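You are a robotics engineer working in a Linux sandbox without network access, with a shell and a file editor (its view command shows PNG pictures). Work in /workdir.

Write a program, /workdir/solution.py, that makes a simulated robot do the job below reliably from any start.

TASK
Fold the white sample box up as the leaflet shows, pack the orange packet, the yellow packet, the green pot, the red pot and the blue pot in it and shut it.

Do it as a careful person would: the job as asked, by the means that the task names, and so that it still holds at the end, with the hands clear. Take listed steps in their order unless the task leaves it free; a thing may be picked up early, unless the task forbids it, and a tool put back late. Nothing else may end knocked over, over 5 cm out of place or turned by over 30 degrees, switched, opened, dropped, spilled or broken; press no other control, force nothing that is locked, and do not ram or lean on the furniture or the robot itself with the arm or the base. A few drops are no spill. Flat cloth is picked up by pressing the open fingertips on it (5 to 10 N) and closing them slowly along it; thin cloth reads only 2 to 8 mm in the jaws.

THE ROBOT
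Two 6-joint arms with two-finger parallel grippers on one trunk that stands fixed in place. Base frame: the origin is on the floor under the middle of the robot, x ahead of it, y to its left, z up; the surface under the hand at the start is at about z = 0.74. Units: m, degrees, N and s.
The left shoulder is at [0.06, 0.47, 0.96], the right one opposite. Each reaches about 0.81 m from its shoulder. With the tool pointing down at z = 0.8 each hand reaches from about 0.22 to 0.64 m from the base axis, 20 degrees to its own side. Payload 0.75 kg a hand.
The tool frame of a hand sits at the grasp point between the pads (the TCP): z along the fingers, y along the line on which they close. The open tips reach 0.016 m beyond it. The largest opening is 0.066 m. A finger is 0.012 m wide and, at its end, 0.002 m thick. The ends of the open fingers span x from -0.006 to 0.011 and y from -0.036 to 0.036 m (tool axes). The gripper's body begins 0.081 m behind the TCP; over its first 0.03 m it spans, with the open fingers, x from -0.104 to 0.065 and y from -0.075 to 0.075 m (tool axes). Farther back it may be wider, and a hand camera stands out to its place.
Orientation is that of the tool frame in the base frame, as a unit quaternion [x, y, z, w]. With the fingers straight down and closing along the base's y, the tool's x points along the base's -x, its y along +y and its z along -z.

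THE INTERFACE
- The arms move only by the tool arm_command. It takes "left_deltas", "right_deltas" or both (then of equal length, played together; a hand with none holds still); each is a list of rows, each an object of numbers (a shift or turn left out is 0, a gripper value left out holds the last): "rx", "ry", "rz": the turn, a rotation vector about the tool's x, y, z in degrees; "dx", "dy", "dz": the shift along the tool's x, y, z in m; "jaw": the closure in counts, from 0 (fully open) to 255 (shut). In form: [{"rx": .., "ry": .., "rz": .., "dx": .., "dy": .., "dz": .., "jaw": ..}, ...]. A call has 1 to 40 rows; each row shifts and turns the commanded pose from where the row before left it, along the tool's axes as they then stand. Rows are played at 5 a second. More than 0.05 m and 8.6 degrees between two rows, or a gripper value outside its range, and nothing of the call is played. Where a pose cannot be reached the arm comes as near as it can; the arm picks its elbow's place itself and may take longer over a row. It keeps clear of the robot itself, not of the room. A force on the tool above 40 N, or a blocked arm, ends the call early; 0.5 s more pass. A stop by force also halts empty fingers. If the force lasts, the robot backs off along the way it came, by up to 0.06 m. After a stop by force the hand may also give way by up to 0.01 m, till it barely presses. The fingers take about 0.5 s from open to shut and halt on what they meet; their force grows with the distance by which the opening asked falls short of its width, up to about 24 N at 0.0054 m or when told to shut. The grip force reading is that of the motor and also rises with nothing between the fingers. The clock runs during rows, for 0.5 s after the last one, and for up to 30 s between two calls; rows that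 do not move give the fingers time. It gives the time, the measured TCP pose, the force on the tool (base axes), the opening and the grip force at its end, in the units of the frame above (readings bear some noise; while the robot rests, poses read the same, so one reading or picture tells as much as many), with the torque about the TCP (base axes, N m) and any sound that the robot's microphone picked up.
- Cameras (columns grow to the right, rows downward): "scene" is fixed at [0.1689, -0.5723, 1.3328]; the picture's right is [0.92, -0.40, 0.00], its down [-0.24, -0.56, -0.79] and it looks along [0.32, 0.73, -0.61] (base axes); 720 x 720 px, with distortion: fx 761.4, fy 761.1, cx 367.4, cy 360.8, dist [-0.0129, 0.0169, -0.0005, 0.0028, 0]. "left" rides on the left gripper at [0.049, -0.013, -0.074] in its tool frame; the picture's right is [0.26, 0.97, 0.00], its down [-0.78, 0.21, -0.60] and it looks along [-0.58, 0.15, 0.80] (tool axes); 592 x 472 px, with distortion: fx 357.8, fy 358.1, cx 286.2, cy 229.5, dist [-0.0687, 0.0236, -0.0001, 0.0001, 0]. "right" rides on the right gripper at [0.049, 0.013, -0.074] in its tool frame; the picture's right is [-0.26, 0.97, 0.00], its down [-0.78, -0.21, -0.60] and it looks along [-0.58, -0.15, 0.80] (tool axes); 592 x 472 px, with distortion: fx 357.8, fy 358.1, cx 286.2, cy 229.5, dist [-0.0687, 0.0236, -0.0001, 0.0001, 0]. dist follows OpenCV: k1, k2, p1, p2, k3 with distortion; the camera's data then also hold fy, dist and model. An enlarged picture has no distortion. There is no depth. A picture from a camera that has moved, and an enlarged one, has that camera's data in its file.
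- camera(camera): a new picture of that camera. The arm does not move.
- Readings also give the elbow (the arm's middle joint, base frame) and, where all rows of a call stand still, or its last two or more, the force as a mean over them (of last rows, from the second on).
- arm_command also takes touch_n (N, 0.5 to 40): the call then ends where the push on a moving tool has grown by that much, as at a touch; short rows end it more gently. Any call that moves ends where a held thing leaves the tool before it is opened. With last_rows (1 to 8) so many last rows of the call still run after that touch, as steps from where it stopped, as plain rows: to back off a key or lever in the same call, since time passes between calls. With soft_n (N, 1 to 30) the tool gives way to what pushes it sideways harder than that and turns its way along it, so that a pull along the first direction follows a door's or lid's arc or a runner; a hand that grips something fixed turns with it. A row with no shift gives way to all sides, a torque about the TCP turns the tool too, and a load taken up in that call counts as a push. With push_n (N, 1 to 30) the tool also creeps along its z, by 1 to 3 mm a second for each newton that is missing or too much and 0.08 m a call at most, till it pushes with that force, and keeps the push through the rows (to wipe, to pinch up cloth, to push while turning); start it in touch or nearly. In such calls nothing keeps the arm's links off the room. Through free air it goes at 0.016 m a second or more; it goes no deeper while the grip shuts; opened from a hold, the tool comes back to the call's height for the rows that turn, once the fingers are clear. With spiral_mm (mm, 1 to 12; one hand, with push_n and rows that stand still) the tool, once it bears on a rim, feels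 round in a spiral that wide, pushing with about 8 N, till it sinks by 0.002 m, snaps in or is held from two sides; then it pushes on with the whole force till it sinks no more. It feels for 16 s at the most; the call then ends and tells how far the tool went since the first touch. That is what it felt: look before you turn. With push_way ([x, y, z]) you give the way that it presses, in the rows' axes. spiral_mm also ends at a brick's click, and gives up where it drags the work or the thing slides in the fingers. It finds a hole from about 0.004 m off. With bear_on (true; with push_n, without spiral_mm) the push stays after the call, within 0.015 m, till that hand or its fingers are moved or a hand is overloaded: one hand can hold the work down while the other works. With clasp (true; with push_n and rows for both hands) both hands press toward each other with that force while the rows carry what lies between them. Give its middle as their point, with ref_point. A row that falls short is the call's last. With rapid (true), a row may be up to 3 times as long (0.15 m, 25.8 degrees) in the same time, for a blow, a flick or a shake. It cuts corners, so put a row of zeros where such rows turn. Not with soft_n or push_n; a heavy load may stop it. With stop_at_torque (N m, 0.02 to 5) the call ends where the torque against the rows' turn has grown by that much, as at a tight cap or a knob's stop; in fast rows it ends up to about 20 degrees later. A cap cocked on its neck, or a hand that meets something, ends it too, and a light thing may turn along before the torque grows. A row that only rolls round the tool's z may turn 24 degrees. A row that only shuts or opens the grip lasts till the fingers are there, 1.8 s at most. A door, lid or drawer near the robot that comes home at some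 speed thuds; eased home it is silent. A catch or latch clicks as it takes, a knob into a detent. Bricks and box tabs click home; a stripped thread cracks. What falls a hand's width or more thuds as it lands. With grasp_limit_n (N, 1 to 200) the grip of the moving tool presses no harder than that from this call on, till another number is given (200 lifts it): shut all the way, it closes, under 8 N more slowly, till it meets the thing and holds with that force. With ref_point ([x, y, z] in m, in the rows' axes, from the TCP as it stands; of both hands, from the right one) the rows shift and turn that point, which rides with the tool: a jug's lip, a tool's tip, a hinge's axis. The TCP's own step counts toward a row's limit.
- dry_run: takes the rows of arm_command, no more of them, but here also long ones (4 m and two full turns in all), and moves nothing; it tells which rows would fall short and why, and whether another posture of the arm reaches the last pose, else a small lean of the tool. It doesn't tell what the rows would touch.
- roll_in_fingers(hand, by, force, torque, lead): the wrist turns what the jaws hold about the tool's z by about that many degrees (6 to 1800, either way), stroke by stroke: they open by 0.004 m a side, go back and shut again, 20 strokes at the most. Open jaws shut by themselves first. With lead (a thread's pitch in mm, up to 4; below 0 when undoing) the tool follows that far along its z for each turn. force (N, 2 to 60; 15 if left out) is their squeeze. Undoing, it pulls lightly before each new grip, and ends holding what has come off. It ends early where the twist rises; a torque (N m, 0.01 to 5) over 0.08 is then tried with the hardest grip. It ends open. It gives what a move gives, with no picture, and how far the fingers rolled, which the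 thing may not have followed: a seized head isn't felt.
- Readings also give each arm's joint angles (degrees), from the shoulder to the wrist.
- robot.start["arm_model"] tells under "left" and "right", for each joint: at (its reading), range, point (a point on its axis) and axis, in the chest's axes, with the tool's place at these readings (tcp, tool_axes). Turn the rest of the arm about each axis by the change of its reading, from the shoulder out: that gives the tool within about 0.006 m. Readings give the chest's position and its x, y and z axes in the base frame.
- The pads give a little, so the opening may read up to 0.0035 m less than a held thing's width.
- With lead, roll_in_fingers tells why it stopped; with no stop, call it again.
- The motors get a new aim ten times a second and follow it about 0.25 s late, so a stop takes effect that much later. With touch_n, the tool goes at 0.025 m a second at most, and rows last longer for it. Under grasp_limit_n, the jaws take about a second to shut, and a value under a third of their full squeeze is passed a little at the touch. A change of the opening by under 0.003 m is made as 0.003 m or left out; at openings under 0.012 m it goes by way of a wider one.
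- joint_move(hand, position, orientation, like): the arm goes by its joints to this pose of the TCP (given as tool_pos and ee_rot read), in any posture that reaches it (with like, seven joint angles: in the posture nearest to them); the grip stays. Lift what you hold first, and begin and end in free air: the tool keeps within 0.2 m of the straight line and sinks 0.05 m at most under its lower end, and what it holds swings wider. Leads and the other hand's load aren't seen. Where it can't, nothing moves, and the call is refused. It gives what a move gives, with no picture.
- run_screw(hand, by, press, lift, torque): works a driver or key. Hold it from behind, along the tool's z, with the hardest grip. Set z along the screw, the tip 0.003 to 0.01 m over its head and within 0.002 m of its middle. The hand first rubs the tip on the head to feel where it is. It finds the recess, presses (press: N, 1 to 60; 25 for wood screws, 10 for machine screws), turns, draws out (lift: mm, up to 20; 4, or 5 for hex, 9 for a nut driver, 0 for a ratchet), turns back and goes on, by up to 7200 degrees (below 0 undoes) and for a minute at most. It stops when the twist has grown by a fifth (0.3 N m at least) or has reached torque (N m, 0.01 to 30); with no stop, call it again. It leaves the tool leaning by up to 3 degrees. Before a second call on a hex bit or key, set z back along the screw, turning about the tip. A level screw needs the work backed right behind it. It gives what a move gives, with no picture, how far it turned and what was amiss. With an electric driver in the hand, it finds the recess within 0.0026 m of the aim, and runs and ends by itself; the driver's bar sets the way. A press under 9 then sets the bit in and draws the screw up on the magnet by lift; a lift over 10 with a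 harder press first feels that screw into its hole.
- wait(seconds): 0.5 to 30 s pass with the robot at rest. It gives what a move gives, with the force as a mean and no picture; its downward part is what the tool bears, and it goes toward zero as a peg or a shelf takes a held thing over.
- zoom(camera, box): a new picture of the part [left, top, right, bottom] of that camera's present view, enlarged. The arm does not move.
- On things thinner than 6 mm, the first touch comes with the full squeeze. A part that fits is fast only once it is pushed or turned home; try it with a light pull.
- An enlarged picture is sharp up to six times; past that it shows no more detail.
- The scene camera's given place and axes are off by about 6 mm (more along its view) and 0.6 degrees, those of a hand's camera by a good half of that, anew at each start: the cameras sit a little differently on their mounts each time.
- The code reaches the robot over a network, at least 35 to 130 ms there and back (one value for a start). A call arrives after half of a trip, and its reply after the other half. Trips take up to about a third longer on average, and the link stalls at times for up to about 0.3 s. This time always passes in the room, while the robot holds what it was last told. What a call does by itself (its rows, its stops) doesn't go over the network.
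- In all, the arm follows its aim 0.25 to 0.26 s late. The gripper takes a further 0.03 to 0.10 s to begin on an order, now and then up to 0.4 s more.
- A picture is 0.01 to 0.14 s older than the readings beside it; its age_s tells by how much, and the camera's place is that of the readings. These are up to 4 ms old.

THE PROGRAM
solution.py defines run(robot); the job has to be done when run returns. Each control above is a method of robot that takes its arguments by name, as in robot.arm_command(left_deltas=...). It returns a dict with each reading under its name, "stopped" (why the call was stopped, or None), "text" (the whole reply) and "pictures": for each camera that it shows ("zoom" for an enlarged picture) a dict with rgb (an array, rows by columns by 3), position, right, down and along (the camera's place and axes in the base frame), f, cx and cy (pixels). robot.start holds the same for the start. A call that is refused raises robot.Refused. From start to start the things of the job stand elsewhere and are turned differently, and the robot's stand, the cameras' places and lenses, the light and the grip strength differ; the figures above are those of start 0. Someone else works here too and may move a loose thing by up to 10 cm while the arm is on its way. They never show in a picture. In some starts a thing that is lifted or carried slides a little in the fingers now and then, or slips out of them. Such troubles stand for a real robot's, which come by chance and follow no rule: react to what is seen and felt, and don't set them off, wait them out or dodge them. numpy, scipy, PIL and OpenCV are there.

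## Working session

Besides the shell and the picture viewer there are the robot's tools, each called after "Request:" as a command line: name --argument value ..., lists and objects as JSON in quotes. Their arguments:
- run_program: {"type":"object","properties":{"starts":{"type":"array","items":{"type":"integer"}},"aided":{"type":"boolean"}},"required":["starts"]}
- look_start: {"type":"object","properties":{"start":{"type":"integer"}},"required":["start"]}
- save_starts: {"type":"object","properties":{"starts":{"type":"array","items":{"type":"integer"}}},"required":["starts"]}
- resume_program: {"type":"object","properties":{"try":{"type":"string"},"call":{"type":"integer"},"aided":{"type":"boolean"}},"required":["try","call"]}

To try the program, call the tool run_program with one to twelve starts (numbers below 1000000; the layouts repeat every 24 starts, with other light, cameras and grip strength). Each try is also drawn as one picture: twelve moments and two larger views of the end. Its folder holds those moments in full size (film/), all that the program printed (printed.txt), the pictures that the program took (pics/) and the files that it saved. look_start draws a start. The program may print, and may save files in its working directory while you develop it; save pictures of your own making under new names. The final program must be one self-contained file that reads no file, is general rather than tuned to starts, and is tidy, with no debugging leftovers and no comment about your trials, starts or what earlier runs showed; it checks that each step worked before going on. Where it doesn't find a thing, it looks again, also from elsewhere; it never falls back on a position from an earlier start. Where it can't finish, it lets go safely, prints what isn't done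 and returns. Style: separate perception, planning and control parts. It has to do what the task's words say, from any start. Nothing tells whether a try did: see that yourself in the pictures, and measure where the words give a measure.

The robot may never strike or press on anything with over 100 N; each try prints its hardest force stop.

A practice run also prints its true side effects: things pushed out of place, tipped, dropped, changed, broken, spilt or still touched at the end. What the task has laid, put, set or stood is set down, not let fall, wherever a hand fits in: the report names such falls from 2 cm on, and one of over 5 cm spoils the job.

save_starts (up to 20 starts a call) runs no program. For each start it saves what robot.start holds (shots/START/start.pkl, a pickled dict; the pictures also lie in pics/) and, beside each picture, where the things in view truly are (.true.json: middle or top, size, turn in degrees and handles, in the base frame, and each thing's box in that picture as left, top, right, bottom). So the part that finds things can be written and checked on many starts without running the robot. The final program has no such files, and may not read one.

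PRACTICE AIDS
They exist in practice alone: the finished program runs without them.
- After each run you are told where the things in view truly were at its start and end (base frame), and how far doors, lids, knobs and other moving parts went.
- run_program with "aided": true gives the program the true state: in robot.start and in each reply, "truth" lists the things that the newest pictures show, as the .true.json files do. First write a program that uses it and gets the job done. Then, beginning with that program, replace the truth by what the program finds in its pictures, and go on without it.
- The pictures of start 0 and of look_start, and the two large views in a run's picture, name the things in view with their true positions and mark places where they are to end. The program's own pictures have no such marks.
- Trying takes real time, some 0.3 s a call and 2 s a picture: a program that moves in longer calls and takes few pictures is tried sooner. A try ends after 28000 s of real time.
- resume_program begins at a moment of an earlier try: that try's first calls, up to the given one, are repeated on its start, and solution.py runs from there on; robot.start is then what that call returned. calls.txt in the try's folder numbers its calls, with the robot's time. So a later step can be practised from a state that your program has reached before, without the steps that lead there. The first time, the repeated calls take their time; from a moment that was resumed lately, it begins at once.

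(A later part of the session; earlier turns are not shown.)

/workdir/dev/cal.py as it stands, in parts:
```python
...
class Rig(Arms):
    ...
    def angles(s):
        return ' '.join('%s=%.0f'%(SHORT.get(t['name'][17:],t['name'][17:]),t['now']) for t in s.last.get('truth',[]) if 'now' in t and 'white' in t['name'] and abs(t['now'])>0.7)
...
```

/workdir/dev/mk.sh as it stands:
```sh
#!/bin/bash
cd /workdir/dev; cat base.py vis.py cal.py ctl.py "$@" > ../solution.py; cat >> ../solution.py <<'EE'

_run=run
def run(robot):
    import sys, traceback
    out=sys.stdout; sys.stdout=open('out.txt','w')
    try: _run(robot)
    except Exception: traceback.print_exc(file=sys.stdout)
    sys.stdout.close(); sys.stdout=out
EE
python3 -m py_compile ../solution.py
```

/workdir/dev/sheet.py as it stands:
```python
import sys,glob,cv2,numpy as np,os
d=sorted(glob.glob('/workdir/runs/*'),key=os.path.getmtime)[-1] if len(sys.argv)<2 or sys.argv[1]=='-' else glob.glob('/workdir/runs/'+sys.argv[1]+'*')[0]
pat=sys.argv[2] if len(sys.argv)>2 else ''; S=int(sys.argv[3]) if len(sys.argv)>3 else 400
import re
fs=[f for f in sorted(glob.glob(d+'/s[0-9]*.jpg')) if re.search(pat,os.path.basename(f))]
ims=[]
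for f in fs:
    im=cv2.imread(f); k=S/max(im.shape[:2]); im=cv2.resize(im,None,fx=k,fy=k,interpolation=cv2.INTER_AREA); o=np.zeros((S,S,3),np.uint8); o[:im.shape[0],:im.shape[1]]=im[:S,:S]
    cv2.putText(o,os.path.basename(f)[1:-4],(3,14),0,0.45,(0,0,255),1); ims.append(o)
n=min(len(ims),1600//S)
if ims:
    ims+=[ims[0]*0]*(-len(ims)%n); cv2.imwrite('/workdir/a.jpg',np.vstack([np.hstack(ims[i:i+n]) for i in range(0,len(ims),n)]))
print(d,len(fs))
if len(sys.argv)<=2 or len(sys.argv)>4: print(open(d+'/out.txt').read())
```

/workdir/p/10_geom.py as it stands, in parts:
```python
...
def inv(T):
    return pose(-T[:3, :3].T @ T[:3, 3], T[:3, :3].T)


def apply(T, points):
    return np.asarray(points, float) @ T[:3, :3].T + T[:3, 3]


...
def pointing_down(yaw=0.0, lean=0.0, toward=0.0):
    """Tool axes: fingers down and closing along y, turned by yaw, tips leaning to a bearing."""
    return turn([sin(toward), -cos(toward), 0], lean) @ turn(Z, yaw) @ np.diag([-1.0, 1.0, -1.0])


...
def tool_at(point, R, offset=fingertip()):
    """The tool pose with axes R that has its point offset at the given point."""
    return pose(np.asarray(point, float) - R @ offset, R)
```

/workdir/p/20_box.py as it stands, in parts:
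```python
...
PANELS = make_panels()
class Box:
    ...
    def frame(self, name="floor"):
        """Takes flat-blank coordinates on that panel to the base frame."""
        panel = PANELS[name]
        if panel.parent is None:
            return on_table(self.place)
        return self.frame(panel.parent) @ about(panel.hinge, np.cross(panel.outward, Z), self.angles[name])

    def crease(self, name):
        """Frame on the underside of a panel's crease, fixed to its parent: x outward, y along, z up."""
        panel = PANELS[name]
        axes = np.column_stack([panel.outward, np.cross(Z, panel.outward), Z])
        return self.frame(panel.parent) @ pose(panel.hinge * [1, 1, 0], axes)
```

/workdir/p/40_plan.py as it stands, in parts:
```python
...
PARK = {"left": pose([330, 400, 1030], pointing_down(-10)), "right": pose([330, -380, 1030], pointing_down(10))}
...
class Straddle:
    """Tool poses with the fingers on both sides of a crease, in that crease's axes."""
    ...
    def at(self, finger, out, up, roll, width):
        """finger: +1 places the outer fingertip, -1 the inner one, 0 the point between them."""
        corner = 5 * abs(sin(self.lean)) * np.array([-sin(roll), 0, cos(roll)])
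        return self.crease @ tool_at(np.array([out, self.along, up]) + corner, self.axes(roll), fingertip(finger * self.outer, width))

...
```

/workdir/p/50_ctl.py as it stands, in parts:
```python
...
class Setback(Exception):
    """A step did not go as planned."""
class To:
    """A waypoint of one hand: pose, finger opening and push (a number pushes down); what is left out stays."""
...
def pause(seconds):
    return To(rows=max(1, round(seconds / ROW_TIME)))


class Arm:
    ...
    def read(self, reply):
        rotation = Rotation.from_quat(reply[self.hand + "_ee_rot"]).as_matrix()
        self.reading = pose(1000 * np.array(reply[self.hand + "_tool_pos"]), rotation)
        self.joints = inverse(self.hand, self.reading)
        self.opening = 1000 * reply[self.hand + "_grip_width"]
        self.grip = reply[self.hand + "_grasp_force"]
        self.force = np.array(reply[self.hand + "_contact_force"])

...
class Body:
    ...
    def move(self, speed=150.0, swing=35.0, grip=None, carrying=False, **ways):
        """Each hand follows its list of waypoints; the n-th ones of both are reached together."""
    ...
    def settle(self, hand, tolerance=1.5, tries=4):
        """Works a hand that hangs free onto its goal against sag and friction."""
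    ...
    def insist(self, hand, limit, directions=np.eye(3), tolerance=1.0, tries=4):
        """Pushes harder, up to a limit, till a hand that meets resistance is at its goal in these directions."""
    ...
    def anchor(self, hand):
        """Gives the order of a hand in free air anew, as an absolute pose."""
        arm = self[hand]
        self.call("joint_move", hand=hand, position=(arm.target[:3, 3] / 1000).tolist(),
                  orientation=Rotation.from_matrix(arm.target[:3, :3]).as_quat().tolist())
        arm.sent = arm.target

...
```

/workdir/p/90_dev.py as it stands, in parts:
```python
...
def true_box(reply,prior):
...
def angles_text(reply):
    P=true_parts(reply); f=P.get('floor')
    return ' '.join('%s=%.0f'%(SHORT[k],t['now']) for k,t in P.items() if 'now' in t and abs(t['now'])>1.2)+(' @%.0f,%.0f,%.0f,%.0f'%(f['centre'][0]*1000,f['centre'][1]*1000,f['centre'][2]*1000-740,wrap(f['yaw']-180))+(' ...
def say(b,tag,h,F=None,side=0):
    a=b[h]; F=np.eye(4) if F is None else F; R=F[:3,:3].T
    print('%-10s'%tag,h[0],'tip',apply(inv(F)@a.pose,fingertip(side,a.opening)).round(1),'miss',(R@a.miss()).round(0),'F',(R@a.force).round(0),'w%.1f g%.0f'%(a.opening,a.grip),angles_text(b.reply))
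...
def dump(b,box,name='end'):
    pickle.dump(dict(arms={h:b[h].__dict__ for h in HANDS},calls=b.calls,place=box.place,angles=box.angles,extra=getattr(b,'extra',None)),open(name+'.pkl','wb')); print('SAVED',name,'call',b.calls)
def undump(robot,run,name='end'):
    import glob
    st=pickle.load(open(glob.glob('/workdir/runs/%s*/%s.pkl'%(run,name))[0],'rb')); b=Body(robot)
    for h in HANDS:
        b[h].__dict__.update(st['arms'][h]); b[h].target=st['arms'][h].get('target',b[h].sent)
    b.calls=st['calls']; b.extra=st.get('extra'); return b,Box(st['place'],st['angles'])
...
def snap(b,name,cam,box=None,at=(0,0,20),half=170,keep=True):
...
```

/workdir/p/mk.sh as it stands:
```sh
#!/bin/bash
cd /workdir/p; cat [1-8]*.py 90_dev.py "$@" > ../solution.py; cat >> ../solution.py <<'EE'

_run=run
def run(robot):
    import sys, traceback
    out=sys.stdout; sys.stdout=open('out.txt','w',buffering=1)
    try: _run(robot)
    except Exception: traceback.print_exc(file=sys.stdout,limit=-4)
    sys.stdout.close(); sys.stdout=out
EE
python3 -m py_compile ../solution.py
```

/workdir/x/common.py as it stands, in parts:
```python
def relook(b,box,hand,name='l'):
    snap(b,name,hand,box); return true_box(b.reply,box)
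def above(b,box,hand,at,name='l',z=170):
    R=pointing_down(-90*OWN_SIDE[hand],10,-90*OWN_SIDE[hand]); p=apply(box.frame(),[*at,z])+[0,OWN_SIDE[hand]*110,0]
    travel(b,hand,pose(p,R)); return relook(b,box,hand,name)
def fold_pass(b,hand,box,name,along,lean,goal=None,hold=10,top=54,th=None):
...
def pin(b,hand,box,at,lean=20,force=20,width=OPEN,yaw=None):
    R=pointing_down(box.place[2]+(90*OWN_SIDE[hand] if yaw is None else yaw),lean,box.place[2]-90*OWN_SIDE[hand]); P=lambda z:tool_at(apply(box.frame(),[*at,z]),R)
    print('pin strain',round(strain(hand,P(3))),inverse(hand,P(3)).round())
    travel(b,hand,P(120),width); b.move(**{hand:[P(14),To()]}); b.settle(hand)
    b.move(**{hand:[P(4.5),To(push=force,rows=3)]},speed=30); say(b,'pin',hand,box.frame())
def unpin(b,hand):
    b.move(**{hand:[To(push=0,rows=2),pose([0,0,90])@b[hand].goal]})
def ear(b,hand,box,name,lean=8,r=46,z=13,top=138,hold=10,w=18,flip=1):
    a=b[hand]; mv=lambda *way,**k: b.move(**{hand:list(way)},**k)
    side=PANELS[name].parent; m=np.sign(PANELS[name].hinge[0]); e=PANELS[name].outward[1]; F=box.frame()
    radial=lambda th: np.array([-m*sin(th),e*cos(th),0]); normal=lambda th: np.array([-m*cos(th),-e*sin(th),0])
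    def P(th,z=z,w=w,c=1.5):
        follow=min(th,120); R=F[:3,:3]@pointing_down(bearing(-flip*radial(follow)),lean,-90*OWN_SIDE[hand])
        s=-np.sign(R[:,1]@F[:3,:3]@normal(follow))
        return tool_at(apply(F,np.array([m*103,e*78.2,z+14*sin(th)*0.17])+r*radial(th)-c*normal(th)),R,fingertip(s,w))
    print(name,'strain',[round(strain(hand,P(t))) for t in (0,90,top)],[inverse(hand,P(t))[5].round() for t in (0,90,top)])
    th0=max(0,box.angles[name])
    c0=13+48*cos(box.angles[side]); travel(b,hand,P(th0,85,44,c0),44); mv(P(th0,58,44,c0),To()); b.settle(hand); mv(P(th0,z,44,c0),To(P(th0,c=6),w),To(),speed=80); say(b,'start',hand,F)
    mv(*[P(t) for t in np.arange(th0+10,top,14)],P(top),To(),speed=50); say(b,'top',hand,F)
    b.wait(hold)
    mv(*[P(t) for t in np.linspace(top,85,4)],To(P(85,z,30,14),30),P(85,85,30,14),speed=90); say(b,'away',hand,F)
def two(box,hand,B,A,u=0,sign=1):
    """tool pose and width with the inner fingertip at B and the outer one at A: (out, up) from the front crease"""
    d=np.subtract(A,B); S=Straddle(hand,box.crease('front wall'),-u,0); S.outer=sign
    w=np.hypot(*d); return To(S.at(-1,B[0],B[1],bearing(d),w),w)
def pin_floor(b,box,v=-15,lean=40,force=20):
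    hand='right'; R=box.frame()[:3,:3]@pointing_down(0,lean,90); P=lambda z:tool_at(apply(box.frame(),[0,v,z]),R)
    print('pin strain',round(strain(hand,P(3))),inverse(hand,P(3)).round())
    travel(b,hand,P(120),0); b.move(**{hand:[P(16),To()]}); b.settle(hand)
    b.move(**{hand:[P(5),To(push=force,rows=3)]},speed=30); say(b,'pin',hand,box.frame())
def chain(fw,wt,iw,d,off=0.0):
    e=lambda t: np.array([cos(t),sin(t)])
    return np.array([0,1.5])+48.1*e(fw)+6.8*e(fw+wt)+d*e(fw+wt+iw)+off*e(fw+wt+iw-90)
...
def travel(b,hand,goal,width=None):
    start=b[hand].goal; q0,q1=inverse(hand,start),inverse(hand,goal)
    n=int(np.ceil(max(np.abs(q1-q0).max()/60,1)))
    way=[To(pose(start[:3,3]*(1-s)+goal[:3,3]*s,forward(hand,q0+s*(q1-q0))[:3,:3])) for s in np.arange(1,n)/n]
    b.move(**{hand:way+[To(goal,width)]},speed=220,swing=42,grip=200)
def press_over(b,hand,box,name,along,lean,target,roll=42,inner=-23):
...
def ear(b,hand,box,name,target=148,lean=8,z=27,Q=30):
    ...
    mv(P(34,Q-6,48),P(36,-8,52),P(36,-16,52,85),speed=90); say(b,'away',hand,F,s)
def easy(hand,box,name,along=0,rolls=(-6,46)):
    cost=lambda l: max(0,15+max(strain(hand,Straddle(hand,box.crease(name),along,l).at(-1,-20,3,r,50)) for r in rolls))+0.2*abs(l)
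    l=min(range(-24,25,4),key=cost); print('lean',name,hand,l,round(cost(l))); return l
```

Request:
resume_program --try "030_start6" --call 122 --aided true

```text
start 6: the program ran to its end; ended at 303 s after 44 calls; force stops 0; side effects: sample box front is still touched; sample box left side is still touched; picture: runs/055_start6/film.png
truly, at the start (base frame, m): white sample box middle [0.389, 0.011, 0.741], turned -177.0 degrees; orange packet middle [0.598, -0.048, 0.75], turned -99.0 degrees; white sample box inside top [0.389, 0.01, 0.743], turned -177.0 degrees; yellow packet middle [0.607, -0.196, 0.75], turned -97.0 degrees; green pot middle [0.554, 0.194, 0.75], turned -89.0 degrees; red pot middle [0.6, 0.108, 0.75], turned -102.0 degrees; blue pot middle [0.596, 0.031, 0.75], turned -80.0 degrees; white sample box wall top middle [0.382, 0.144, 0.741], turned to -0.0 degrees (shut 90.0, open 0.0); white sample box inner wall middle [0.38, 0.171, 0.741], turned to 0.0 degrees (shut 90.0, open 0.0); white sample box front wall middle [0.383, 0.117, 0.741], turned to -0.0 degrees (shut 90.0, open 0.0); white sample box right front ear middle [0.258, 0.112, 0.741], turned to -0.0 degrees (shut 90.0, open 0.0); white sample box back wall middle [0.395, -0.094, 0.741], turned to -0.0 degrees (shut 90.0, open 0.0); white sample box right back ear middle [0.27, -0.101, 0.741], turned to 0.0 degrees (shut 90.0, open 0.0); white sample box lid middle [0.401, -0.195, 0.741], turned to 0.0 degrees (shut 90.0, open 0.0); white sample box right lid wing middle [0.286, -0.204, 0.741], turned to 0.0 degrees (shut 90.0, open 0.0); white sample box right side middle [0.264, 0.004, 0.741], turned to 0.0 degrees (shut 90.0, open 0.0)
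truly, at the end (base frame, m): white sample box middle [0.385, 0.07, 0.742], turned -180.0 degrees; orange packet middle [0.598, -0.048, 0.75], turned -99.0 degrees; white sample box inside top [0.385, 0.069, 0.743], turned -180.0 degrees; yellow packet middle [0.607, -0.196, 0.75], turned -97.0 degrees; green pot middle [0.555, 0.194, 0.75], turned -89.0 degrees; red pot middle [0.6, 0.108, 0.75], turned -102.0 degrees; blue pot middle [0.596, 0.031, 0.75], turned -80.0 degrees; white sample box front wall middle [0.385, 0.176, 0.741], turned to 0.2 degrees (shut 90.0, open 0.0); white sample box wall top middle [0.385, 0.204, 0.741], turned to 0.5 degrees (shut 90.0, open 0.0); white sample box inner wall middle [0.385, 0.23, 0.742], turned to -0.0 degrees (shut 90.0, open 0.0); white sample box left back ear middle [0.472, -0.035, 0.762], turned to 3.2 degrees (shut 90.0, open 0.0); white sample box left side middle [0.473, 0.071, 0.762], turned to 122.5 degrees (shut 90.0, open 0.0); white sample box left front ear middle [0.473, 0.178, 0.762], turned to -0.1 degrees (shut 90.0, open 0.0); white sample box right front ear middle [0.279, 0.178, 0.765], turned to -1.2 degrees (shut 90.0, open 0.0); white sample box back wall middle [0.385, -0.035, 0.742], turned to -1.1 degrees (shut 90.0, open 0.0); white sample box left lid wing middle [0.5, -0.139, 0.742], turned to 1.4 degrees (shut 90.0, open 0.0)
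truly, parts that move: white sample box wall top turns from 90 (shut) to 0 (open) degrees: -0 at the start, -0 to 0.5 on the way, 0.5 at the end; white sample box inner wall turns from 90 (shut) to 0 (open) degrees: 0 at the start, 0 to 0 on the way, -0 at the end; white sample box front wall turns from 90 (shut) to 0 (open) degrees: -0 at the start, -0 to 1.5 on the way, 0.2 at the end; white sample box right front ear turns from 90 (shut) to 0 (open) degrees: -0 at the start, -1.2 to -0 on the way, -1.2 at the end; white sample box back wall turns from 90 (shut) to 0 (open) degrees: -0 at the start, -5.1 to -0 on the way, -1.1 at the end; white sample box right back ear turns from 90 (shut) to 0 (open) degrees: 0 at the start, 0 to 0 on the way, 0 at the end; white sample box lid turns from 90 (shut) to 0 (open) degrees: 0 at the start, 0 to 0 on the way, -0 at the end; white sample box right lid wing turns from 90 (shut) to 0 (open) degrees: 0 at the start, 0 to 0.9 on the way, 0.9 at the end
```

```bash
cd /workdir; python3 dev/sheet.py - '' 500 1
```

```text
/workdir/runs/055_start6 2
lean far side left -16 3
close      l tip [-26.2  31.2   4.3] miss [ 3. -1.  0.] F [ 7. -5. 16.] w30.9 g0 SF=91 EFB=-1 SN=80 @389,70,1,0
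rolled     l tip [-24.3  31.3   4.5] miss [ 1. -1.  0.] F [-2.  3. 28.] w23.7 g0 SF=124 EFF=-1 SN=80 @389,70,1,0
   TEXT 136 ['stopped in row 5 (left hand): the held thing left the tool; the commanded pose is now the measured one']
   REANCHOR True False
to146 w12.7 l tip [-21.7  32.9   6.1] miss [-2. -3. -2.] F [ 4. -2. 18.] w12.0 g8 SF=139 EFF=-5 EFB=-5 SN=80 @387,71,1,0
held       l tip [-21.8  32.9   6.1] miss [-2. -3. -2.] F [ 4. -1. 18.] w11.7 g8 SF=140 EFF=-9 EFB=-9 SN=80 @387,71,1,0
away       l tip [-25.2  26.1  74.7] miss [ 2.  4. -3.] F [ 0. -0. -2.] w46.5 g0 SF=83 SN=80 @384,72,2,0
lean near side left 4 1
close      l tip [-22.3  -1.7   2.9] miss [-2.  2.  0.] F [ 3. -5. 22.] w32.7 g0 SN=80 SF=83 @383,72,1,0
rolled     l tip [-22.7  -1.5   3.7] miss [0. 1. 0.] F [ 6. -7. 25.] w23.7 g0 SN=117 SF=83 @383,72,1,0
to146 w12.7 l tip [-21.4  -1.5   3.9] miss [-2.  1. -1.] F [ 8. -7. 26.] w12.3 g0 SN=134 SF=83 @383,72,1,0
held       l tip [-21.6  -1.5   3.8] miss [-2.  1. -0.] F [ 6. -8. 27.] w12.3 g0 SN=134 SF=83 @383,72,1,0
away       l tip [-24.1   0.5  72.3] miss [ 1. -1. -2.] F [-3.  4. -2.] w46.2 g0 SN=80 SF=82 @385,71,2,0
SAVED sides call 152
pin strain -101 [-33.  31. 112. -35.  30. -94.]
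pin        l tip [ -1.1 111.1   4.9] miss [ 1. -1. -0.] F [-1. -1. 25.] w63.9 g0 SN=80 SF=82 @385,70,2,0
far back ear strain [12, 36]
start      r tip [ 128.1 -111.9   32. ] miss [-0. -1. -5.] F [2. 1. 1.] w12.3 g0 WF=1 SF=82 @385,70,2,0
mid        r tip [  93.1 -103.3   32.1] miss [-22.  21.  -6.] F [ -4. -10.   2.] w51.3 g0 FW=2 EFB=16 SF=111 WF=1 BW=-5 @385,70,4,0 tilt2
   TEXT 166 ['right hand out of reach, approached as far as the arm can: row 5 (row 5: joint 2 at its end (1 is at the shoulder); short by 0.006 m and 0.0 degrees)']
Traceback (most recent call last):
  File "solution.py", line 649, in ear
    mv(P(35,15,48),P(30,Q,36),P(pe,Q,pe+1.5),pause(.6),speed=40); say(b,'top',hand,F,s)
    ~~^^^^^^^^^^^^^^^^^^^^^^^^^^^^^^^^^^^^^^^^^^^^^^^^^^^^^^^^^^
  File "solution.py", line 640, in <lambda>
    a=b[hand]; mv=lambda *way,**k: b.move(**{hand:list(way)},**k)
                                   ~~~~~~^^^^^^^^^^^^^^^^^^^^^^^^
  File "solution.py", line 386, in move
    self.play(rows, carrying, {} if grip is None else {"grasp_limit_n": grip})
    ~~~~~~~~~^^^^^^^^^^^^^^^^^^^^^^^^^^^^^^^^^^^^^^^^^^^^^^^^^^^^^^^^^^^^^^^^^
  File "solution.py", line 400, in play
    raise Setback(stop or "a pose was out of reach")
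<run_path>.Setback: a pose was out of reach
```

```bash
cd /workdir/x; python3 - <<'E'
s=open('common.py').read()
i=s.rindex('def ear('); j=s.index('def easy(')
s=s[:i]+s[j:]
s=s.replace("follow=min(th,120)","follow=min(th,top-12)")
open('common.py','w').write(s)
E
cat > e19.py <<'E'
def run(robot):
    b,box=undump(robot,'055','sides')
    pin(b,'left',box,(0,110),yaw=90)
    ear(b,'right',box,'far back ear',lean=20,top=152,hold=2,w=9,z=16,r=47)
    ear(b,'right',box,'near back ear',top=152,hold=2,w=9,z=16,r=47); box=above(b,box,'right',(0,-100))
    unpin(b,'left'); travel(b,'left',PARK['left'])
    pin(b,'right',box,(0,-130)); box=above(b,box,'left',(0,0))
    ear(b,'left',box,'far front ear',top=136,hold=2,w=9,z=16,r=50); ear(b,'left',box,'near front ear',top=136,hold=2,w=9,z=16,r=50)
    unpin(b,'right'); travel(b,'right',PARK['right']); box=above(b,box,'left',(0,100)); dump(b,box,'ears'); snap(b,'end','scene',box,(0,0,30),half=220)
E
cd ../p; ./mk.sh ../x/common.py ../x/e19.py
```

```text
(no output)
```

Request:
resume_program --try "055_start6" --call 152 --aided true

```text
start 6: the program ran to its end; ended at 398 s after 58 calls; force stops 0; side effects: none; picture: runs/056_start6/film.png
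truly, at the start (base frame, m): white sample box middle [0.389, 0.011, 0.741], turned -177.0 degrees; orange packet middle [0.598, -0.048, 0.75], turned -99.0 degrees; white sample box inside top [0.389, 0.01, 0.743], turned -177.0 degrees; yellow packet middle [0.607, -0.196, 0.75], turned -97.0 degrees; green pot middle [0.554, 0.194, 0.75], turned -89.0 degrees; red pot middle [0.6, 0.108, 0.75], turned -102.0 degrees; blue pot middle [0.596, 0.031, 0.75], turned -80.0 degrees; white sample box wall top middle [0.382, 0.144, 0.741], turned to -0.0 degrees (shut 90.0, open 0.0); white sample box inner wall middle [0.38, 0.171, 0.741], turned to 0.0 degrees (shut 90.0, open 0.0); white sample box front wall middle [0.383, 0.117, 0.741], turned to -0.0 degrees (shut 90.0, open 0.0); white sample box right front ear middle [0.258, 0.112, 0.741], turned to -0.0 degrees (shut 90.0, open 0.0); white sample box back wall middle [0.395, -0.094, 0.741], turned to -0.0 degrees (shut 90.0, open 0.0); white sample box right back ear middle [0.27, -0.101, 0.741], turned to 0.0 degrees (shut 90.0, open 0.0); white sample box lid middle [0.401, -0.195, 0.741], turned to 0.0 degrees (shut 90.0, open 0.0); white sample box right lid wing middle [0.286, -0.204, 0.741], turned to 0.0 degrees (shut 90.0, open 0.0); white sample box right side middle [0.264, 0.004, 0.741], turned to 0.0 degrees (shut 90.0, open 0.0)
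truly, at the end (base frame, m): white sample box middle [0.38, 0.063, 0.742], turned 179.0 degrees; white sample box inside top [0.379, 0.062, 0.743], turned 179.0 degrees; yellow packet middle [0.607, -0.196, 0.75], turned -97.0 degrees; green pot middle [0.555, 0.194, 0.75], turned -89.0 degrees; red pot middle [0.6, 0.108, 0.75], turned -102.0 degrees; blue pot middle [0.596, 0.031, 0.75], turned -80.0 degrees; white sample box inner wall middle [0.384, 0.223, 0.742], turned to -0.0 degrees (shut 90.0, open 0.0); white sample box wall top middle [0.383, 0.197, 0.742], turned to 0.7 degrees (shut 90.0, open 0.0); white sample box front wall middle [0.382, 0.169, 0.742], turned to 0.0 degrees (shut 90.0, open 0.0); white sample box right front ear middle [0.304, 0.15, 0.77], turned to 78.1 degrees (shut 90.0, open 0.0); white sample box left front ear middle [0.459, 0.147, 0.77], turned to 76.1 degrees (shut 90.0, open 0.0); white sample box right side middle [0.274, 0.066, 0.765], turned to 79.2 degrees (shut 90.0, open 0.0); white sample box left side middle [0.485, 0.061, 0.765], turned to 80.0 degrees (shut 90.0, open 0.0); small red t-shirt middle [0.476, 0.505, 0.742], its own corners (two of the hem, then the upper outer ends) [[0.244, 0.339, 0.742], [0.244, 0.672, 0.742], [0.591, 0.758, 0.743], [0.591, 0.253, 0.743]], the middle of its top edge [0.679, 0.505, 0.742], 100% lying open; upright grey clip middle [0.425, -0.41, 0.753], turned -90.0 degrees; upright grey clip middle [0.425, -0.446, 0.753], turned -90.0 degrees
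truly, parts that move: white sample box wall top turns from 90 (shut) to 0 (open) degrees: -0 at the start, -0 to 0.7 on the way, 0.7 at the end; white sample box inner wall turns from 90 (shut) to 0 (open) degrees: 0 at the start, 0 to 0 on the way, -0 at the end; white sample box front wall turns from 90 (shut) to 0 (open) degrees: -0 at the start, -0 to 0.1 on the way, 0 at the end; white sample box right front ear turns from 90 (shut) to 0 (open) degrees: -0 at the start, -1.2 to 139.3 on the way, 78.1 at the end; white sample box back wall turns from 90 (shut) to 0 (open) degrees: -0 at the start, -0 to -0 on the way, -0 at the end; white sample box right back ear turns from 90 (shut) to 0 (open) degrees: 0 at the start, 0 to 82.8 on the way, 82.8 at the end; white sample box lid turns from 90 (shut) to 0 (open) degrees: 0 at the start, 0 to 0.1 on the way, 0 at the end; white sample box right lid wing turns from 90 (shut) to 0 (open) degrees: 0 at the start, 0 to 0.9 on the way, 0.9 at the end
```

```bash
cd /workdir; python3 dev/sheet.py - '' 500 1
```

```text
/workdir/runs/056_start6 4
pin strain -101 [-33.  31. 112. -35.  30. -94.]
pin        l tip [ -2.4 109.6   4.8] miss [ 2.  0. -0.] F [-2.  1. 25.] w63.6 g0 SN=80 SF=82 @385,70,2,0
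far back ear strain [-32, -31, 14] [np.float64(-61.0), np.float64(36.0), np.float64(91.0)]
start      r tip [ 105.8 -127.1   17.9] miss [-1.  2. -2.] F [-5. -4.  0.] w9.9 g0 EFB=1 WF=1 @385,70,2,0
top        r tip [ 76.8 -30.   19.7] miss [ 6. -5. -2.] F [-8. -5.  2.] w8.7 g1 EFB=146 SF=84 SN=80 @384,69,1,-1
away       r tip [ 55.7 -85.1  87.3] miss [0. 3. 5.] F [ 0.  1. -2.] w30.0 g0 EFB=83 SF=83 SN=80 @379,66,2,-2
near back ear strain [-88, -60, 10] [np.float64(-34.0), np.float64(-125.0), np.float64(-169.0)]
start      r tip [-103.5 -124.2   20. ] miss [-1. -1. -4.] F [-0.  1.  0.] w9.9 g1 SN=81 @379,66,2,-2
top        r tip [-78.3 -35.3  17.3] miss [-5.  1.  0.] F [-1. -4.  1.] w9.6 g0 SN=80 SF=83 EFB=82 @380,64,2,-1
away       r tip [-54.4 -81.1  86.2] miss [-2. -0.  3.] F [ 1.  1. -2.] w30.6 g0 SN=79 EFB=82 SF=83 @380,64,2,-1
pin strain -76 [ 46.  40.  94.  25.  34. 118.]
pin        r tip [   0.5 -130.3    5.9] miss [-0.  0. -1.] F [ 4.  3. 23.] w66.0 g0 ENB=83 EFB=82 WF=1 SN=79 SF=83 @380,64,2,-1
far front ear strain [-67, -73, -55] [np.float64(66.0), np.float64(-32.0), np.float64(-69.0)]
start      l tip [101.8 127.2  15.9] miss [3. 1. 0.] F [-4.  3.  1.] w8.1 g0 EFF=4 ENB=83 EFB=82 SF=84 @380,64,2,-1
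top        l tip [71.1 41.5 18.6] miss [-1. -2. -0.] F [-5.  4.  1.] w8.7 g2 EFF=136 SF=80 ENB=83 EFB=82 @380,64,2,-1
away       l tip [53.6 81.5 85.7] miss [-0.  0.  4.] F [ 1.  0. -2.] w30.0 g0 EFF=76 ENB=83 EFB=82 SF=80 @380,64,2,-1
near front ear strain [-131, -78, 7] [np.float64(53.0), np.float64(140.0), np.float64(168.0)]
start      l tip [-101.7  124.3   20.2] miss [-3.  4. -4.] F [ 2. -1.  2.] w9.9 g0 ENB=83 EFB=82 SN=79 @380,64,2,-1
top        l tip [-65.8  38.6  20.4] miss [-4.  1. -2.] F [-3.  4.  0.] w9.9 g0 ENF=139 SN=80 ENB=83 EFB=82 @380,64,2,-1
away       l tip [-50.6  81.4  90.7] miss [-2.  0. -1.] F [ 0. -0. -3.] w30.0 g0 ENF=78 ENB=83 EFB=82 SN=79 @380,64,2,-1
SAVED ears call 208
```

```bash
cd /workdir/x; cat >> common.py <<'E'
def precrease(b,box,h='left'):
    mv=lambda *way,**k: b.move(left=list(way),**k)
    S=Straddle(h,box.crease('front wall'),0,0); C=S.crease; w=24; r0=-42
    A=lambda o,u,r=r0: S.at(1,o,u,r,w)
    H=lambda *k,d=25: S.at(0,*chain(*k,d),sum(k)-90,0)
    travel(b,h,A(116,90),w)
    mv(A(112,14),To()); b.settle(h); mv(A(104,7),A(84,7),A(74,12),A(*chain(10,26,5,23,1.5)),To(),speed=40); say(b,'under',h,C,S.outer)
    mv(To(H(16,27,5),0,rows=4),pause(.6),grip=24); say(b,'pinch',h,C,0)
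    if b[h].opening<1: raise Setback('missed')
    mv(*[H(fw,28,6) for fw in (30,45,60,75)],pause(1),swing=25,speed=80); say(b,'up',h,C,0)
    mv(*[H(*k) for k in ((62,40,9),(48,55,12),(36,72,15),(26,90,16))],pause(2),swing=25,speed=60); say(b,'bend',h,C,0)
    mv(H(40,50,3),To(width=30,rows=2),H(40,50,3,d=80),To(),speed=70,grip=200); say(b,'away',h,C,0)
def roll_in(b,box,h='left'):
    mv=lambda *way,**k: b.move(left=list(way),**k)
    S=Straddle(h,box.crease('front wall'),0,0); C=S.crease; tell=lambda t: say(b,t,h,C,-S.outer)
    fw,wt,iw=[box.angles[k] for k in ('front wall','wall top','inner wall')]
    P=lambda o,u: S.at(-1,o,u,-45,51)
    B=lambda fw,wt,iw,d=33,off=3.5: P(*chain(fw,wt,iw,d,off))
    mv(To(B(fw,wt,iw,75,30),51),B(fw,wt,iw,33,18),To()); b.settle(h)
    mv(B(fw+3,wt+2,iw+1),B(56,58,3,28),P(-4,72),To(),speed=60); tell('push')
    for way in (((-10,66,2),(-13,60,5),(-14,55,7),(-14,52,9)),((-14,56,3),(-14,52,9),(-14,55,4))):
        mv(*[To(P(o,u),push=f,rows=3) for o,u,f in way],To(),speed=30); tell('press')
    for Bp,Ap,f,ins in (((-24,54.5),(5.7,21),3,1),((-31,55),(2,21),3,1),((-31,50),(2,21),7,0),((-31,42),(2,21),7,1),((-28,33),(2,19),5,0),((-25,22),(2,15),3,0),((-22,13),(2,12),0,0)):
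        t=two(box,h,Bp,Ap); t.push=b[h].push*[1,1,0]-f*Z; t.rows=2
        mv(t,To(),speed=30)
        if ins: b.insist(h,14,C[:3,:2].T,tries=2,tolerance=1.5)
        tell('%d,%d'%Bp)
    mv(*[To(S.at(1,1.5,12,0,max(w,9)),w,push=0,rows=3) for w in (18,12,0)],pause(.6),grip=200); tell('squeeze')
    mv(To(width=30,rows=3),pause(.4),S.at(0,-3.5,75,0,0)); tell('away'); b.anchor(h)
def press_top(b,box,h='left'):
    C=box.crease('front wall'); R=box.frame()[:3,:3]@pointing_down(-90,0,0); P=lambda z: tool_at(apply(C,[-5,0,z]),R)
    mv=lambda *way,**k: b.move(left=list(way),**k)
    travel(b,h,P(80),10); mv(P(62),To()); b.settle(h); mv(P(53),To(P(51),push=18,rows=6),pause(.4),speed=30); say(b,'down',h,C)
    mv(To(push=0,rows=2),P(90)); say(b,'away',h,C)
E
cat > e20.py <<'E'
def run(robot):
    b,box=undump(robot,'056','ears')
    PANELS['wall top'].depth=53.8
    fold_pass(b,'left',box,'wall top',0,0); box=above(b,box,'left',(0,100))
    fold_pass(b,'left',box,'wall top',0,0,th=8); box=above(b,box,'left',(0,100)); print(angles_text(b.reply))
    pin_floor(b,box,v=-45); precrease(b,box); box=relook(b,box,'left'); dump(b,box,'creased')
    roll_in(b,box); box=true_box(b.reply,box); press_top(b,box); unpin(b,'right'); b.anchor('right'); travel(b,'right',PARK['right']); box=above(b,box,'left',(0,60)); dump(b,box)
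E
cd ../p; ./mk.sh ../x/common.py ../x/e20.py
```

```text
(no output)
```

Request:
resume_program --try "056_start6" --call 208 --aided true

```text
start 6: the program ran to its end; ended at 537 s after 76 calls; force stops 0; side effects: none; picture: runs/057_start6/film.png
truly, at the start (base frame, m): white sample box middle [0.389, 0.011, 0.741], turned -177.0 degrees; orange packet middle [0.598, -0.048, 0.75], turned -99.0 degrees; white sample box inside top [0.389, 0.01, 0.743], turned -177.0 degrees; yellow packet middle [0.607, -0.196, 0.75], turned -97.0 degrees; green pot middle [0.554, 0.194, 0.75], turned -89.0 degrees; red pot middle [0.6, 0.108, 0.75], turned -102.0 degrees; blue pot middle [0.596, 0.031, 0.75], turned -80.0 degrees; white sample box wall top middle [0.382, 0.144, 0.741], turned to -0.0 degrees (shut 90.0, open 0.0); white sample box inner wall middle [0.38, 0.171, 0.741], turned to 0.0 degrees (shut 90.0, open 0.0); white sample box front wall middle [0.383, 0.117, 0.741], turned to -0.0 degrees (shut 90.0, open 0.0); white sample box right front ear middle [0.258, 0.112, 0.741], turned to -0.0 degrees (shut 90.0, open 0.0); white sample box back wall middle [0.395, -0.094, 0.741], turned to -0.0 degrees (shut 90.0, open 0.0); white sample box right back ear middle [0.27, -0.101, 0.741], turned to 0.0 degrees (shut 90.0, open 0.0); white sample box lid middle [0.401, -0.195, 0.741], turned to 0.0 degrees (shut 90.0, open 0.0); white sample box right lid wing middle [0.286, -0.204, 0.741], turned to 0.0 degrees (shut 90.0, open 0.0); white sample box right side middle [0.264, 0.004, 0.741], turned to 0.0 degrees (shut 90.0, open 0.0)
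truly, at the end (base frame, m): white sample box middle [0.382, 0.055, 0.741], turned 178.0 degrees; orange packet middle [0.598, -0.048, 0.75], turned -99.0 degrees; yellow packet middle [0.607, -0.196, 0.75], turned -97.0 degrees; green pot middle [0.555, 0.194, 0.75], turned -89.0 degrees; red pot middle [0.6, 0.108, 0.75], turned -102.0 degrees; blue pot middle [0.596, 0.031, 0.75], turned -80.0 degrees; white sample box inner wall middle [0.386, 0.154, 0.799], turned to 31.7 degrees (shut 90.0, open 0.0); white sample box wall top middle [0.386, 0.17, 0.778], turned to 56.6 degrees (shut 90.0, open 0.0); white sample box front wall middle [0.386, 0.154, 0.758], turned to 43.7 degrees (shut 90.0, open 0.0); white sample box right front ear middle [0.308, 0.142, 0.77], turned to 78.1 degrees (shut 90.0, open 0.0); white sample box left front ear middle [0.461, 0.136, 0.769], turned to 79.3 degrees (shut 90.0, open 0.0); white sample box right side middle [0.277, 0.059, 0.765], turned to 80.9 degrees (shut 90.0, open 0.0); white sample box left side middle [0.487, 0.051, 0.765], turned to 82.8 degrees (shut 90.0, open 0.0); white sample box left back ear middle [0.457, -0.03, 0.769], turned to 82.4 degrees (shut 90.0, open 0.0); upright grey clip middle [0.425, -0.41, 0.753], turned -90.0 degrees; upright grey clip middle [0.425, -0.446, 0.753], turned -90.0 degrees
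truly, parts that move: white sample box wall top turns from 90 (shut) to 0 (open) degrees: -0 at the start, -0 to 97.6 on the way, 56.6 at the end; white sample box inner wall turns from 90 (shut) to 0 (open) degrees: 0 at the start, -1.4 to 62 on the way, 31.7 at the end; white sample box front wall turns from 90 (shut) to 0 (open) degrees: -0 at the start, -0.1 to 90.7 on the way, 43.7 at the end; white sample box right front ear turns from 90 (shut) to 0 (open) degrees: -0 at the start, -1.2 to 139.3 on the way, 78.1 at the end; white sample box back wall turns from 90 (shut) to 0 (open) degrees: -0 at the start, -0 to 0.1 on the way, 0 at the end; white sample box right back ear turns from 90 (shut) to 0 (open) degrees: 0 at the start, 0 to 82.7 on the way, 82.7 at the end; white sample box lid turns from 90 (shut) to 0 (open) degrees: 0 at the start, 0 to 0.1 on the way, -0 at the end; white sample box right lid wing turns from 90 (shut) to 0 (open) degrees: 0 at the start, 0 to 0.9 on the way, 0.9 at the end
```

```bash
cd /workdir; python3 dev/sheet.py - '' 500 1 | sed -E 's/ (ENB|EFB)=[0-9]+//g'
```

```text
/workdir/runs/057_start6 4
wall top 1
B          l tip [-3.8  0.5  2.8] miss [-0. -1.  0.] F [10.  1. 31.] w63.9 g0 EFF=76 ENF=78 SF=80 SN=79 @380,63,2,-1
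A          l tip [-7.6  1.5  7.2] miss [ 3. -1. -0.] F [ 4. -4. 16.] w66.0 g2 EFF=76 ENF=78 SN=79 SF=80 @380,60,2,-1
  eB -0.23 rB 0.60 eA 0.08 rA -6.17 r0 -1.84
   [ 0.04 -0.12 -2.5 ]
pinch      l tip [-7.8  1.4  2.8] miss [ 2. -1.  1.] F [11.  5. 26.] w59.4 g13 EFF=76 ENF=78 SN=79 SF=80 @380,60,2,-1
   [ 0.33 -0.22 -2.36]
roll14     l tip [-7.9  1.6  3. ] miss [ 3. -2.  1.] F [10.  6. 25.] w58.5 g10 IW=10 WT=10 EFF=76 ENF=78 SN=79 SF=80 @380,60,2,-1
roll24     l tip [-7.9  1.5  3.2] miss [ 2. -1.  1.] F [12.  5. 24.] w57.6 g7 IW=15 WT=17 EFF=76 ENF=78 SN=79 SF=80 @380,60,2,-1
away       l tip [-7.5 -0.4 68.1] miss [0. 0. 2.] F [-3. -3. -2.] w64.2 g0 IW=-1 WT=3 EFF=76 ENF=78 SF=80 SN=79 @380,58,2,-2
wall top 8
pinch      l tip [-5.9 -0.5  2.9] miss [-2.  0.  0.] F [ 9.  6. 25.] w60.9 g9 WT=3 EFF=76 ENF=78 SF=80 SN=79 @380,58,2,-2
roll20     l tip [-5.8 -0.4  3. ] miss [-2.  0.  1.] F [10.  7. 28.] w59.4 g9 IW=12 WT=16 EFF=76 ENF=78 SF=80 SN=79 @380,58,2,-2
roll32     l tip [-5.8 -0.7  3.1] miss [-2.  1.  1.] F [11.  7. 29.] w57.6 g7 IW=15 WT=27 EFF=76 ENF=78 SF=80 SN=79 @380,58,2,-2
roll46     l tip [-6.1 -0.8  3.4] miss [-2.  1.  0.] F [12.  8. 30.] w55.8 g6 IW=16 WT=42 EFF=76 ENF=78 SF=80 SN=79 @380,57,2,-2
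away       l tip [-6.5 -2.2 70.2] miss [ 0.  2. -0.] F [-3. -4. -2.] w66.0 g0 IW=3 WT=20 EFF=76 ENF=78 SF=80 SN=79 @380,57,2,-2
IW=3 WT=20 ENF=78 EFF=76 SN=79 SF=80 @380,57,2,-2
pin strain -56 [47. 46. 89. 66. 28. -7.]
pin        r tip [ -0.2 -45.2   4.9] miss [ 0.  0. -0.] F [-0. -2. 24.] w0.0 g26 SF=80 SN=79 ENF=78 EFF=76 @380,57,1,-2
under      l tip [71.6 -1.6 26.8] miss [-0.  2.  1.] F [-0. -3. -4.] w24.6 g1 IW=6 WT=26 FW=11 EFF=76 ENF=78 SF=80 @380,57,1,-2
pinch      l tip [68.8  1.  35.9] miss [-1. -1.  2.] F [-3. -5. -2.] w2.1 g20 IW=6 WT=26 FW=16 EFF=76 ENF=78 SF=80 @380,57,2,-2
up         l tip [ 5.5  0.5 75.3] miss [-3. -0.  3.] F [ 6.  5. -2.] w2.1 g20 IW=6 WT=26 FW=77 EFF=86 ENF=86 SF=77 @380,57,1,-2
bend       l tip [24.2  0.4 49.9] miss [-1. -0. -3.] F [7. 7. 6.] w2.1 g21 IW=13 WT=86 FW=34 EFF=76 ENF=78 SF=77 @380,57,1,-2
away       l tip [ 34.2  -0.3 119.2] miss [-2.  0. -0.] F [ 1.  0. -3.] w29.7 g0 IW=5 WT=46 FW=38 SF=77 SN=77 EFF=76 @380,57,1,-2
SAVED creased call 244
push       l tip [-1.  -4.1 73.6] miss [-3.  4. -1.] F [2. 3. 2.] w50.4 g0 WT=64 IW=7 FW=64 EFF=82 ENF=81 SF=76 SN=76 @380,57,1,-2
press      l tip [-12.3  -4.3  52.1] miss [-2.  4.  0.] F [ 3.  2. 12.] w51.6 g4 WT=97 FW=62 IW=13 EFF=91 ENF=94 SF=90 SN=90 @380,57,1,-2
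press      l tip [-11.   -3.6  53.4] miss [-3.  3.  2.] F [ 1. -2.  0.] w50.7 g0 WT=96 IW=12 FW=61 EFF=88 ENF=90 SF=89 SN=89 @380,57,1,-2
-24,54     l tip [-18.9  -3.8  50.8] miss [-3.  4.  1.] F [7. 0. 6.] w37.8 g4 WT=88 FW=85 IW=10 EFF=96 ENF=101 SF=89 SN=89 @380,57,1,-2
-31,55     l tip [-29.   -2.2  54.1] miss [-2.  2.  1.] F [ 6. -3. -2.] w46.8 g4 WT=77 FW=91 IW=8 EFF=97 ENF=100 SF=87 SN=87 @380,57,1,-2
   TEXT 259 ['stopped in row 3 (left hand): the held thing left the tool; the commanded pose is now the measured one']
   REANCHOR True True
-31,50     l tip [-28.8  -0.9  50.5] miss [-2.  1. -1.] F [ 4. -2.  1.] w42.9 g2 WT=81 FW=91 IW=11 EFF=97 ENF=99 SF=88 SN=88 @380,57,1,-1
   TEXT 261 ['stopped in row 3 (left hand): the held thing left the tool; the commanded pose is now the measured one']
   REANCHOR True True
-31,42     l tip [-29.4  -0.9  43.8] miss [-1.  1. -2.] F [ 4. -1.  2.] w38.1 g2 WT=94 FW=91 IW=11 EFF=92 ENF=93 SF=90 SN=90 @380,56,1,-2
   TEXT 263 ['stopped in row 3 (left hand): the held thing left the tool; the commanded pose is now the measured one']
   REANCHOR True True
   TEXT 264 ['stopped in row 2 (left hand): the held thing left the tool; the commanded pose is now the measured one']
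   REANCHOR True False
-28,33     l tip [-27.4  -1.1  36.8] miss [-0.  1. -4.] F [6. 2. 9.] w32.1 g2 WT=97 FW=89 IW=26 ENF=90 EFF=90 SF=90 SN=90 @381,55,1,-2
   TEXT 266 ['stopped in row 3 (left hand): the held thing left the tool; the commanded pose is now the measured one']
   REANCHOR True True
-25,22     l tip [-26.4  -1.2  28.1] miss [ 1.  1. -6.] F [9. 4. 8.] w27.9 g7 WT=96 IW=44 FW=89 ENF=91 EFF=91 SF=90 SN=90 @382,54,1,-2
-22,13     l tip [-24.5  -1.6  20.9] miss [ 2.  1. -8.] F [10.  6. 10.] w24.9 g6 IW=53 WT=98 FW=90 ENF=90 EFF=90 SF=90 SN=90 @382,54,1,-2
squeeze    l tip [-19.   -1.8  20. ] miss [ 6.  2. -8.] F [-5. -2.  4.] w19.8 g30 IW=62 FW=89 WT=97 ENF=90 EFF=90 SF=90 SN=90 @382,54,1,-2
away       l tip [-15.4  -3.9  75. ] miss [-3.  4. -0.] F [ 1.  0. -3.] w29.7 g0 IW=32 WT=57 FW=52 EFF=82 ENF=80 SF=83 SN=81 @382,54,1,-2
down       l tip [-4.8 -1.6 52.4] miss [-0.  1. -1.] F [-4. -6. 34.] w9.9 g0 IW=47 WT=77 FW=39 ENF=91 EFF=88 SF=91 SN=90 @382,54,1,-2
away       l tip [-2.   3.9 82.5] miss [-3. -4.  8.] F [ 0.  0. -2.] w10.5 g0 IW=32 WT=57 FW=44 ENF=78 EFF=79 SF=83 SN=81 @382,54,1,-2
SAVED end call 284
```

```bash
cd /workdir/x; python3 - <<'E'
s=open('common.py').read()
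i=s.rindex('    for Bp,Ap,f,ins in'); j=s.index("    mv(To(width=30,rows=3),pause(.4),S.at(0,-3.5,75,0,0))")
s=s[:i]+'''    for Bp,Ap,f,ins in (((-15,58),(11,21),0,0),((-24,58),(5.7,21),0,0),((-31,57),(2.3,21),1,1),((-31,50),(2.3,21),6,0),((-31,42),(2.3,21),7,1),((-30,32),(3,19),6,0),((-30,21),(4,14),5,0)):
        t=two(box,h,Bp,Ap); t.push=b[h].push*[1,1,0]-f*Z; t.rows=2
        mv(t,To(),speed=30)
        if ins: b.insist(h,12,C[:3,:2].T,tries=2,tolerance=1.5)
        tell('%d,%d'%Bp)
    for k in range(3):
        mv(To(S.at(1,4,10,0,33),33,push=0,rows=3),To(),speed=30); b.insist(h,14,tries=3,tolerance=2); tell('low')
        mv(*[To(S.at(1,1.5,10,0,max(w,9)),w,rows=3) for w in (24,18,12,0)],pause(.6),grip=200); tell('squeeze')
        if b[h].opening<11: break
'''+s[j:].replace("mv(To(width=30,rows=3),pause(.4),S.at(0,-3.5,75,0,0))","mv(To(width=30,push=0,rows=3),pause(.4),S.at(0,-3.5,75,0,0))")
s+='''def fold_up(b,hand,box,name,along,want):
    lean=easy(hand,box,name,along); target=want/0.65+11.5
    for n in range(5):
        th=box.angles[name]
        if th>want-3: break
        if th>60: target+=(want-th)/0.65
        if th<32: fold_pass(b,hand,box,name,along,lean)
        else: press_over(b,hand,box,name,along,lean,min(target,172),inner=-26 if PANELS[name].depth<45 else -23)
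        c=apply(inv(box.frame())@box.crease(name),[-40,0,0]); box=above(b,box,hand,c[:2])
    return box
'''
open('common.py','w').write(s)
E
cat > e21.py <<'E'
def run(robot):
    b,box=undump(robot,'057','creased')
    roll_in(b,box); box=true_box(b.reply,box); press_top(b,box); unpin(b,'right'); b.anchor('right'); travel(b,'right',PARK['right']); box=above(b,box,'left',(0,60)); dump(b,box,'front')
    if box.angles['inner wall']<80: return
    travel(b,'left',PARK['left']); h='right'; box=above(b,box,h,(0,-200))
    for name,want in (('far wing',90),('near wing',90),('flap',80)):
        box=fold_up(b,h,box,name,0,want)
    dump(b,box,'wings')
E
cd ../p; ./mk.sh ../x/common.py ../x/e21.py
```

```text
(no output)
```

Request:
resume_program --try "057_start6" --call 244 --aided true

```text
start 6: the program ran to its end; ended at 659 s after 98 calls; force stops 0; side effects: none; picture: runs/058_start6/film.png
truly, at the start (base frame, m): white sample box middle [0.389, 0.011, 0.741], turned -177.0 degrees; orange packet middle [0.598, -0.048, 0.75], turned -99.0 degrees; white sample box inside top [0.389, 0.01, 0.743], turned -177.0 degrees; yellow packet middle [0.607, -0.196, 0.75], turned -97.0 degrees; green pot middle [0.554, 0.194, 0.75], turned -89.0 degrees; red pot middle [0.6, 0.108, 0.75], turned -102.0 degrees; blue pot middle [0.596, 0.031, 0.75], turned -80.0 degrees; white sample box wall top middle [0.382, 0.144, 0.741], turned to -0.0 degrees (shut 90.0, open 0.0); white sample box inner wall middle [0.38, 0.171, 0.741], turned to 0.0 degrees (shut 90.0, open 0.0); white sample box front wall middle [0.383, 0.117, 0.741], turned to -0.0 degrees (shut 90.0, open 0.0); white sample box right front ear middle [0.258, 0.112, 0.741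], turned to -0.0 degrees (shut 90.0, open 0.0); white sample box back wall middle [0.395, -0.094, 0.741], turned to -0.0 degrees (shut 90.0, open 0.0); white sample box right back ear middle [0.27, -0.101, 0.741], turned to 0.0 degrees (shut 90.0, open 0.0); white sample box lid middle [0.401, -0.195, 0.741], turned to 0.0 degrees (shut 90.0, open 0.0); white sample box right lid wing middle [0.286, -0.204, 0.741], turned to 0.0 degrees (shut 90.0, open 0.0); white sample box right side middle [0.264, 0.004, 0.741], turned to 0.0 degrees (shut 90.0, open 0.0)
truly, at the end (base frame, m): white sample box middle [0.357, 0.05, 0.742], turned 178.0 degrees; orange packet middle [0.598, -0.048, 0.75], turned -99.0 degrees; white sample box inside top [0.357, 0.049, 0.743], turned 178.0 degrees; yellow packet middle [0.607, -0.196, 0.75], turned -97.0 degrees; green pot middle [0.555, 0.194, 0.75], turned -89.0 degrees; red pot middle [0.6, 0.108, 0.75], turned -102.0 degrees; blue pot middle [0.596, 0.031, 0.75], turned -80.0 degrees; white sample box right lid wing middle [0.234, -0.155, 0.742], turned to 0.9 degrees (shut 90.0, open 0.0); white sample box lid middle [0.35, -0.156, 0.741], turned to 0.0 degrees (shut 90.0, open 0.0); white sample box right back ear middle [0.279, -0.028, 0.766], turned to 82.6 degrees (shut 90.0, open 0.0); white sample box lid flap middle [0.346, -0.252, 0.742], turned to 0.1 degrees (shut 90.0, open 0.0); white sample box back wall middle [0.353, -0.055, 0.742], turned to -0.0 degrees (shut 90.0, open 0.0); white sample box left lid wing middle [0.447, -0.163, 0.76], turned to 89.6 degrees (shut 90.0, open 0.0); white sample box right side middle [0.256, 0.054, 0.766], turned to 89.3 degrees (shut 90.0, open 0.0); white sample box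 left back ear middle [0.429, -0.034, 0.766], turned to 82.4 degrees (shut 90.0, open 0.0); white sample box right front ear middle [0.288, 0.131, 0.766], turned to 89.6 degrees (shut 90.0, open 0.0)
truly, parts that move: white sample box wall top turns from 90 (shut) to 0 (open) degrees: -0 at the start, -0 to 98.3 on the way, 90.7 at the end; white sample box inner wall turns from 90 (shut) to 0 (open) degrees: 0 at the start, -1.4 to 109.3 on the way, 88.4 at the end; white sample box front wall turns from 90 (shut) to 0 (open) degrees: -0 at the start, -0.1 to 91 on the way, 89.4 at the end; white sample box right front ear turns from 90 (shut) to 0 (open) degrees: -0 at the start, -0 to 106.6 on the way, 89.6 at the end; white sample box back wall turns from 90 (shut) to 0 (open) degrees: -0 at the start, -0 to 0.1 on the way, -0 at the end; white sample box right back ear turns from 90 (shut) to 0 (open) degrees: 0 at the start, 0 to 82.7 on the way, 82.6 at the end; white sample box lid turns from 90 (shut) to 0 (open) degrees: 0 at the start, -0.1 to 0 on the way, 0 at the end; white sample box right lid wing turns from 90 (shut) to 0 (open) degrees: 0 at the start, 0 to 0.9 on the way, 0.9 at the end
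```

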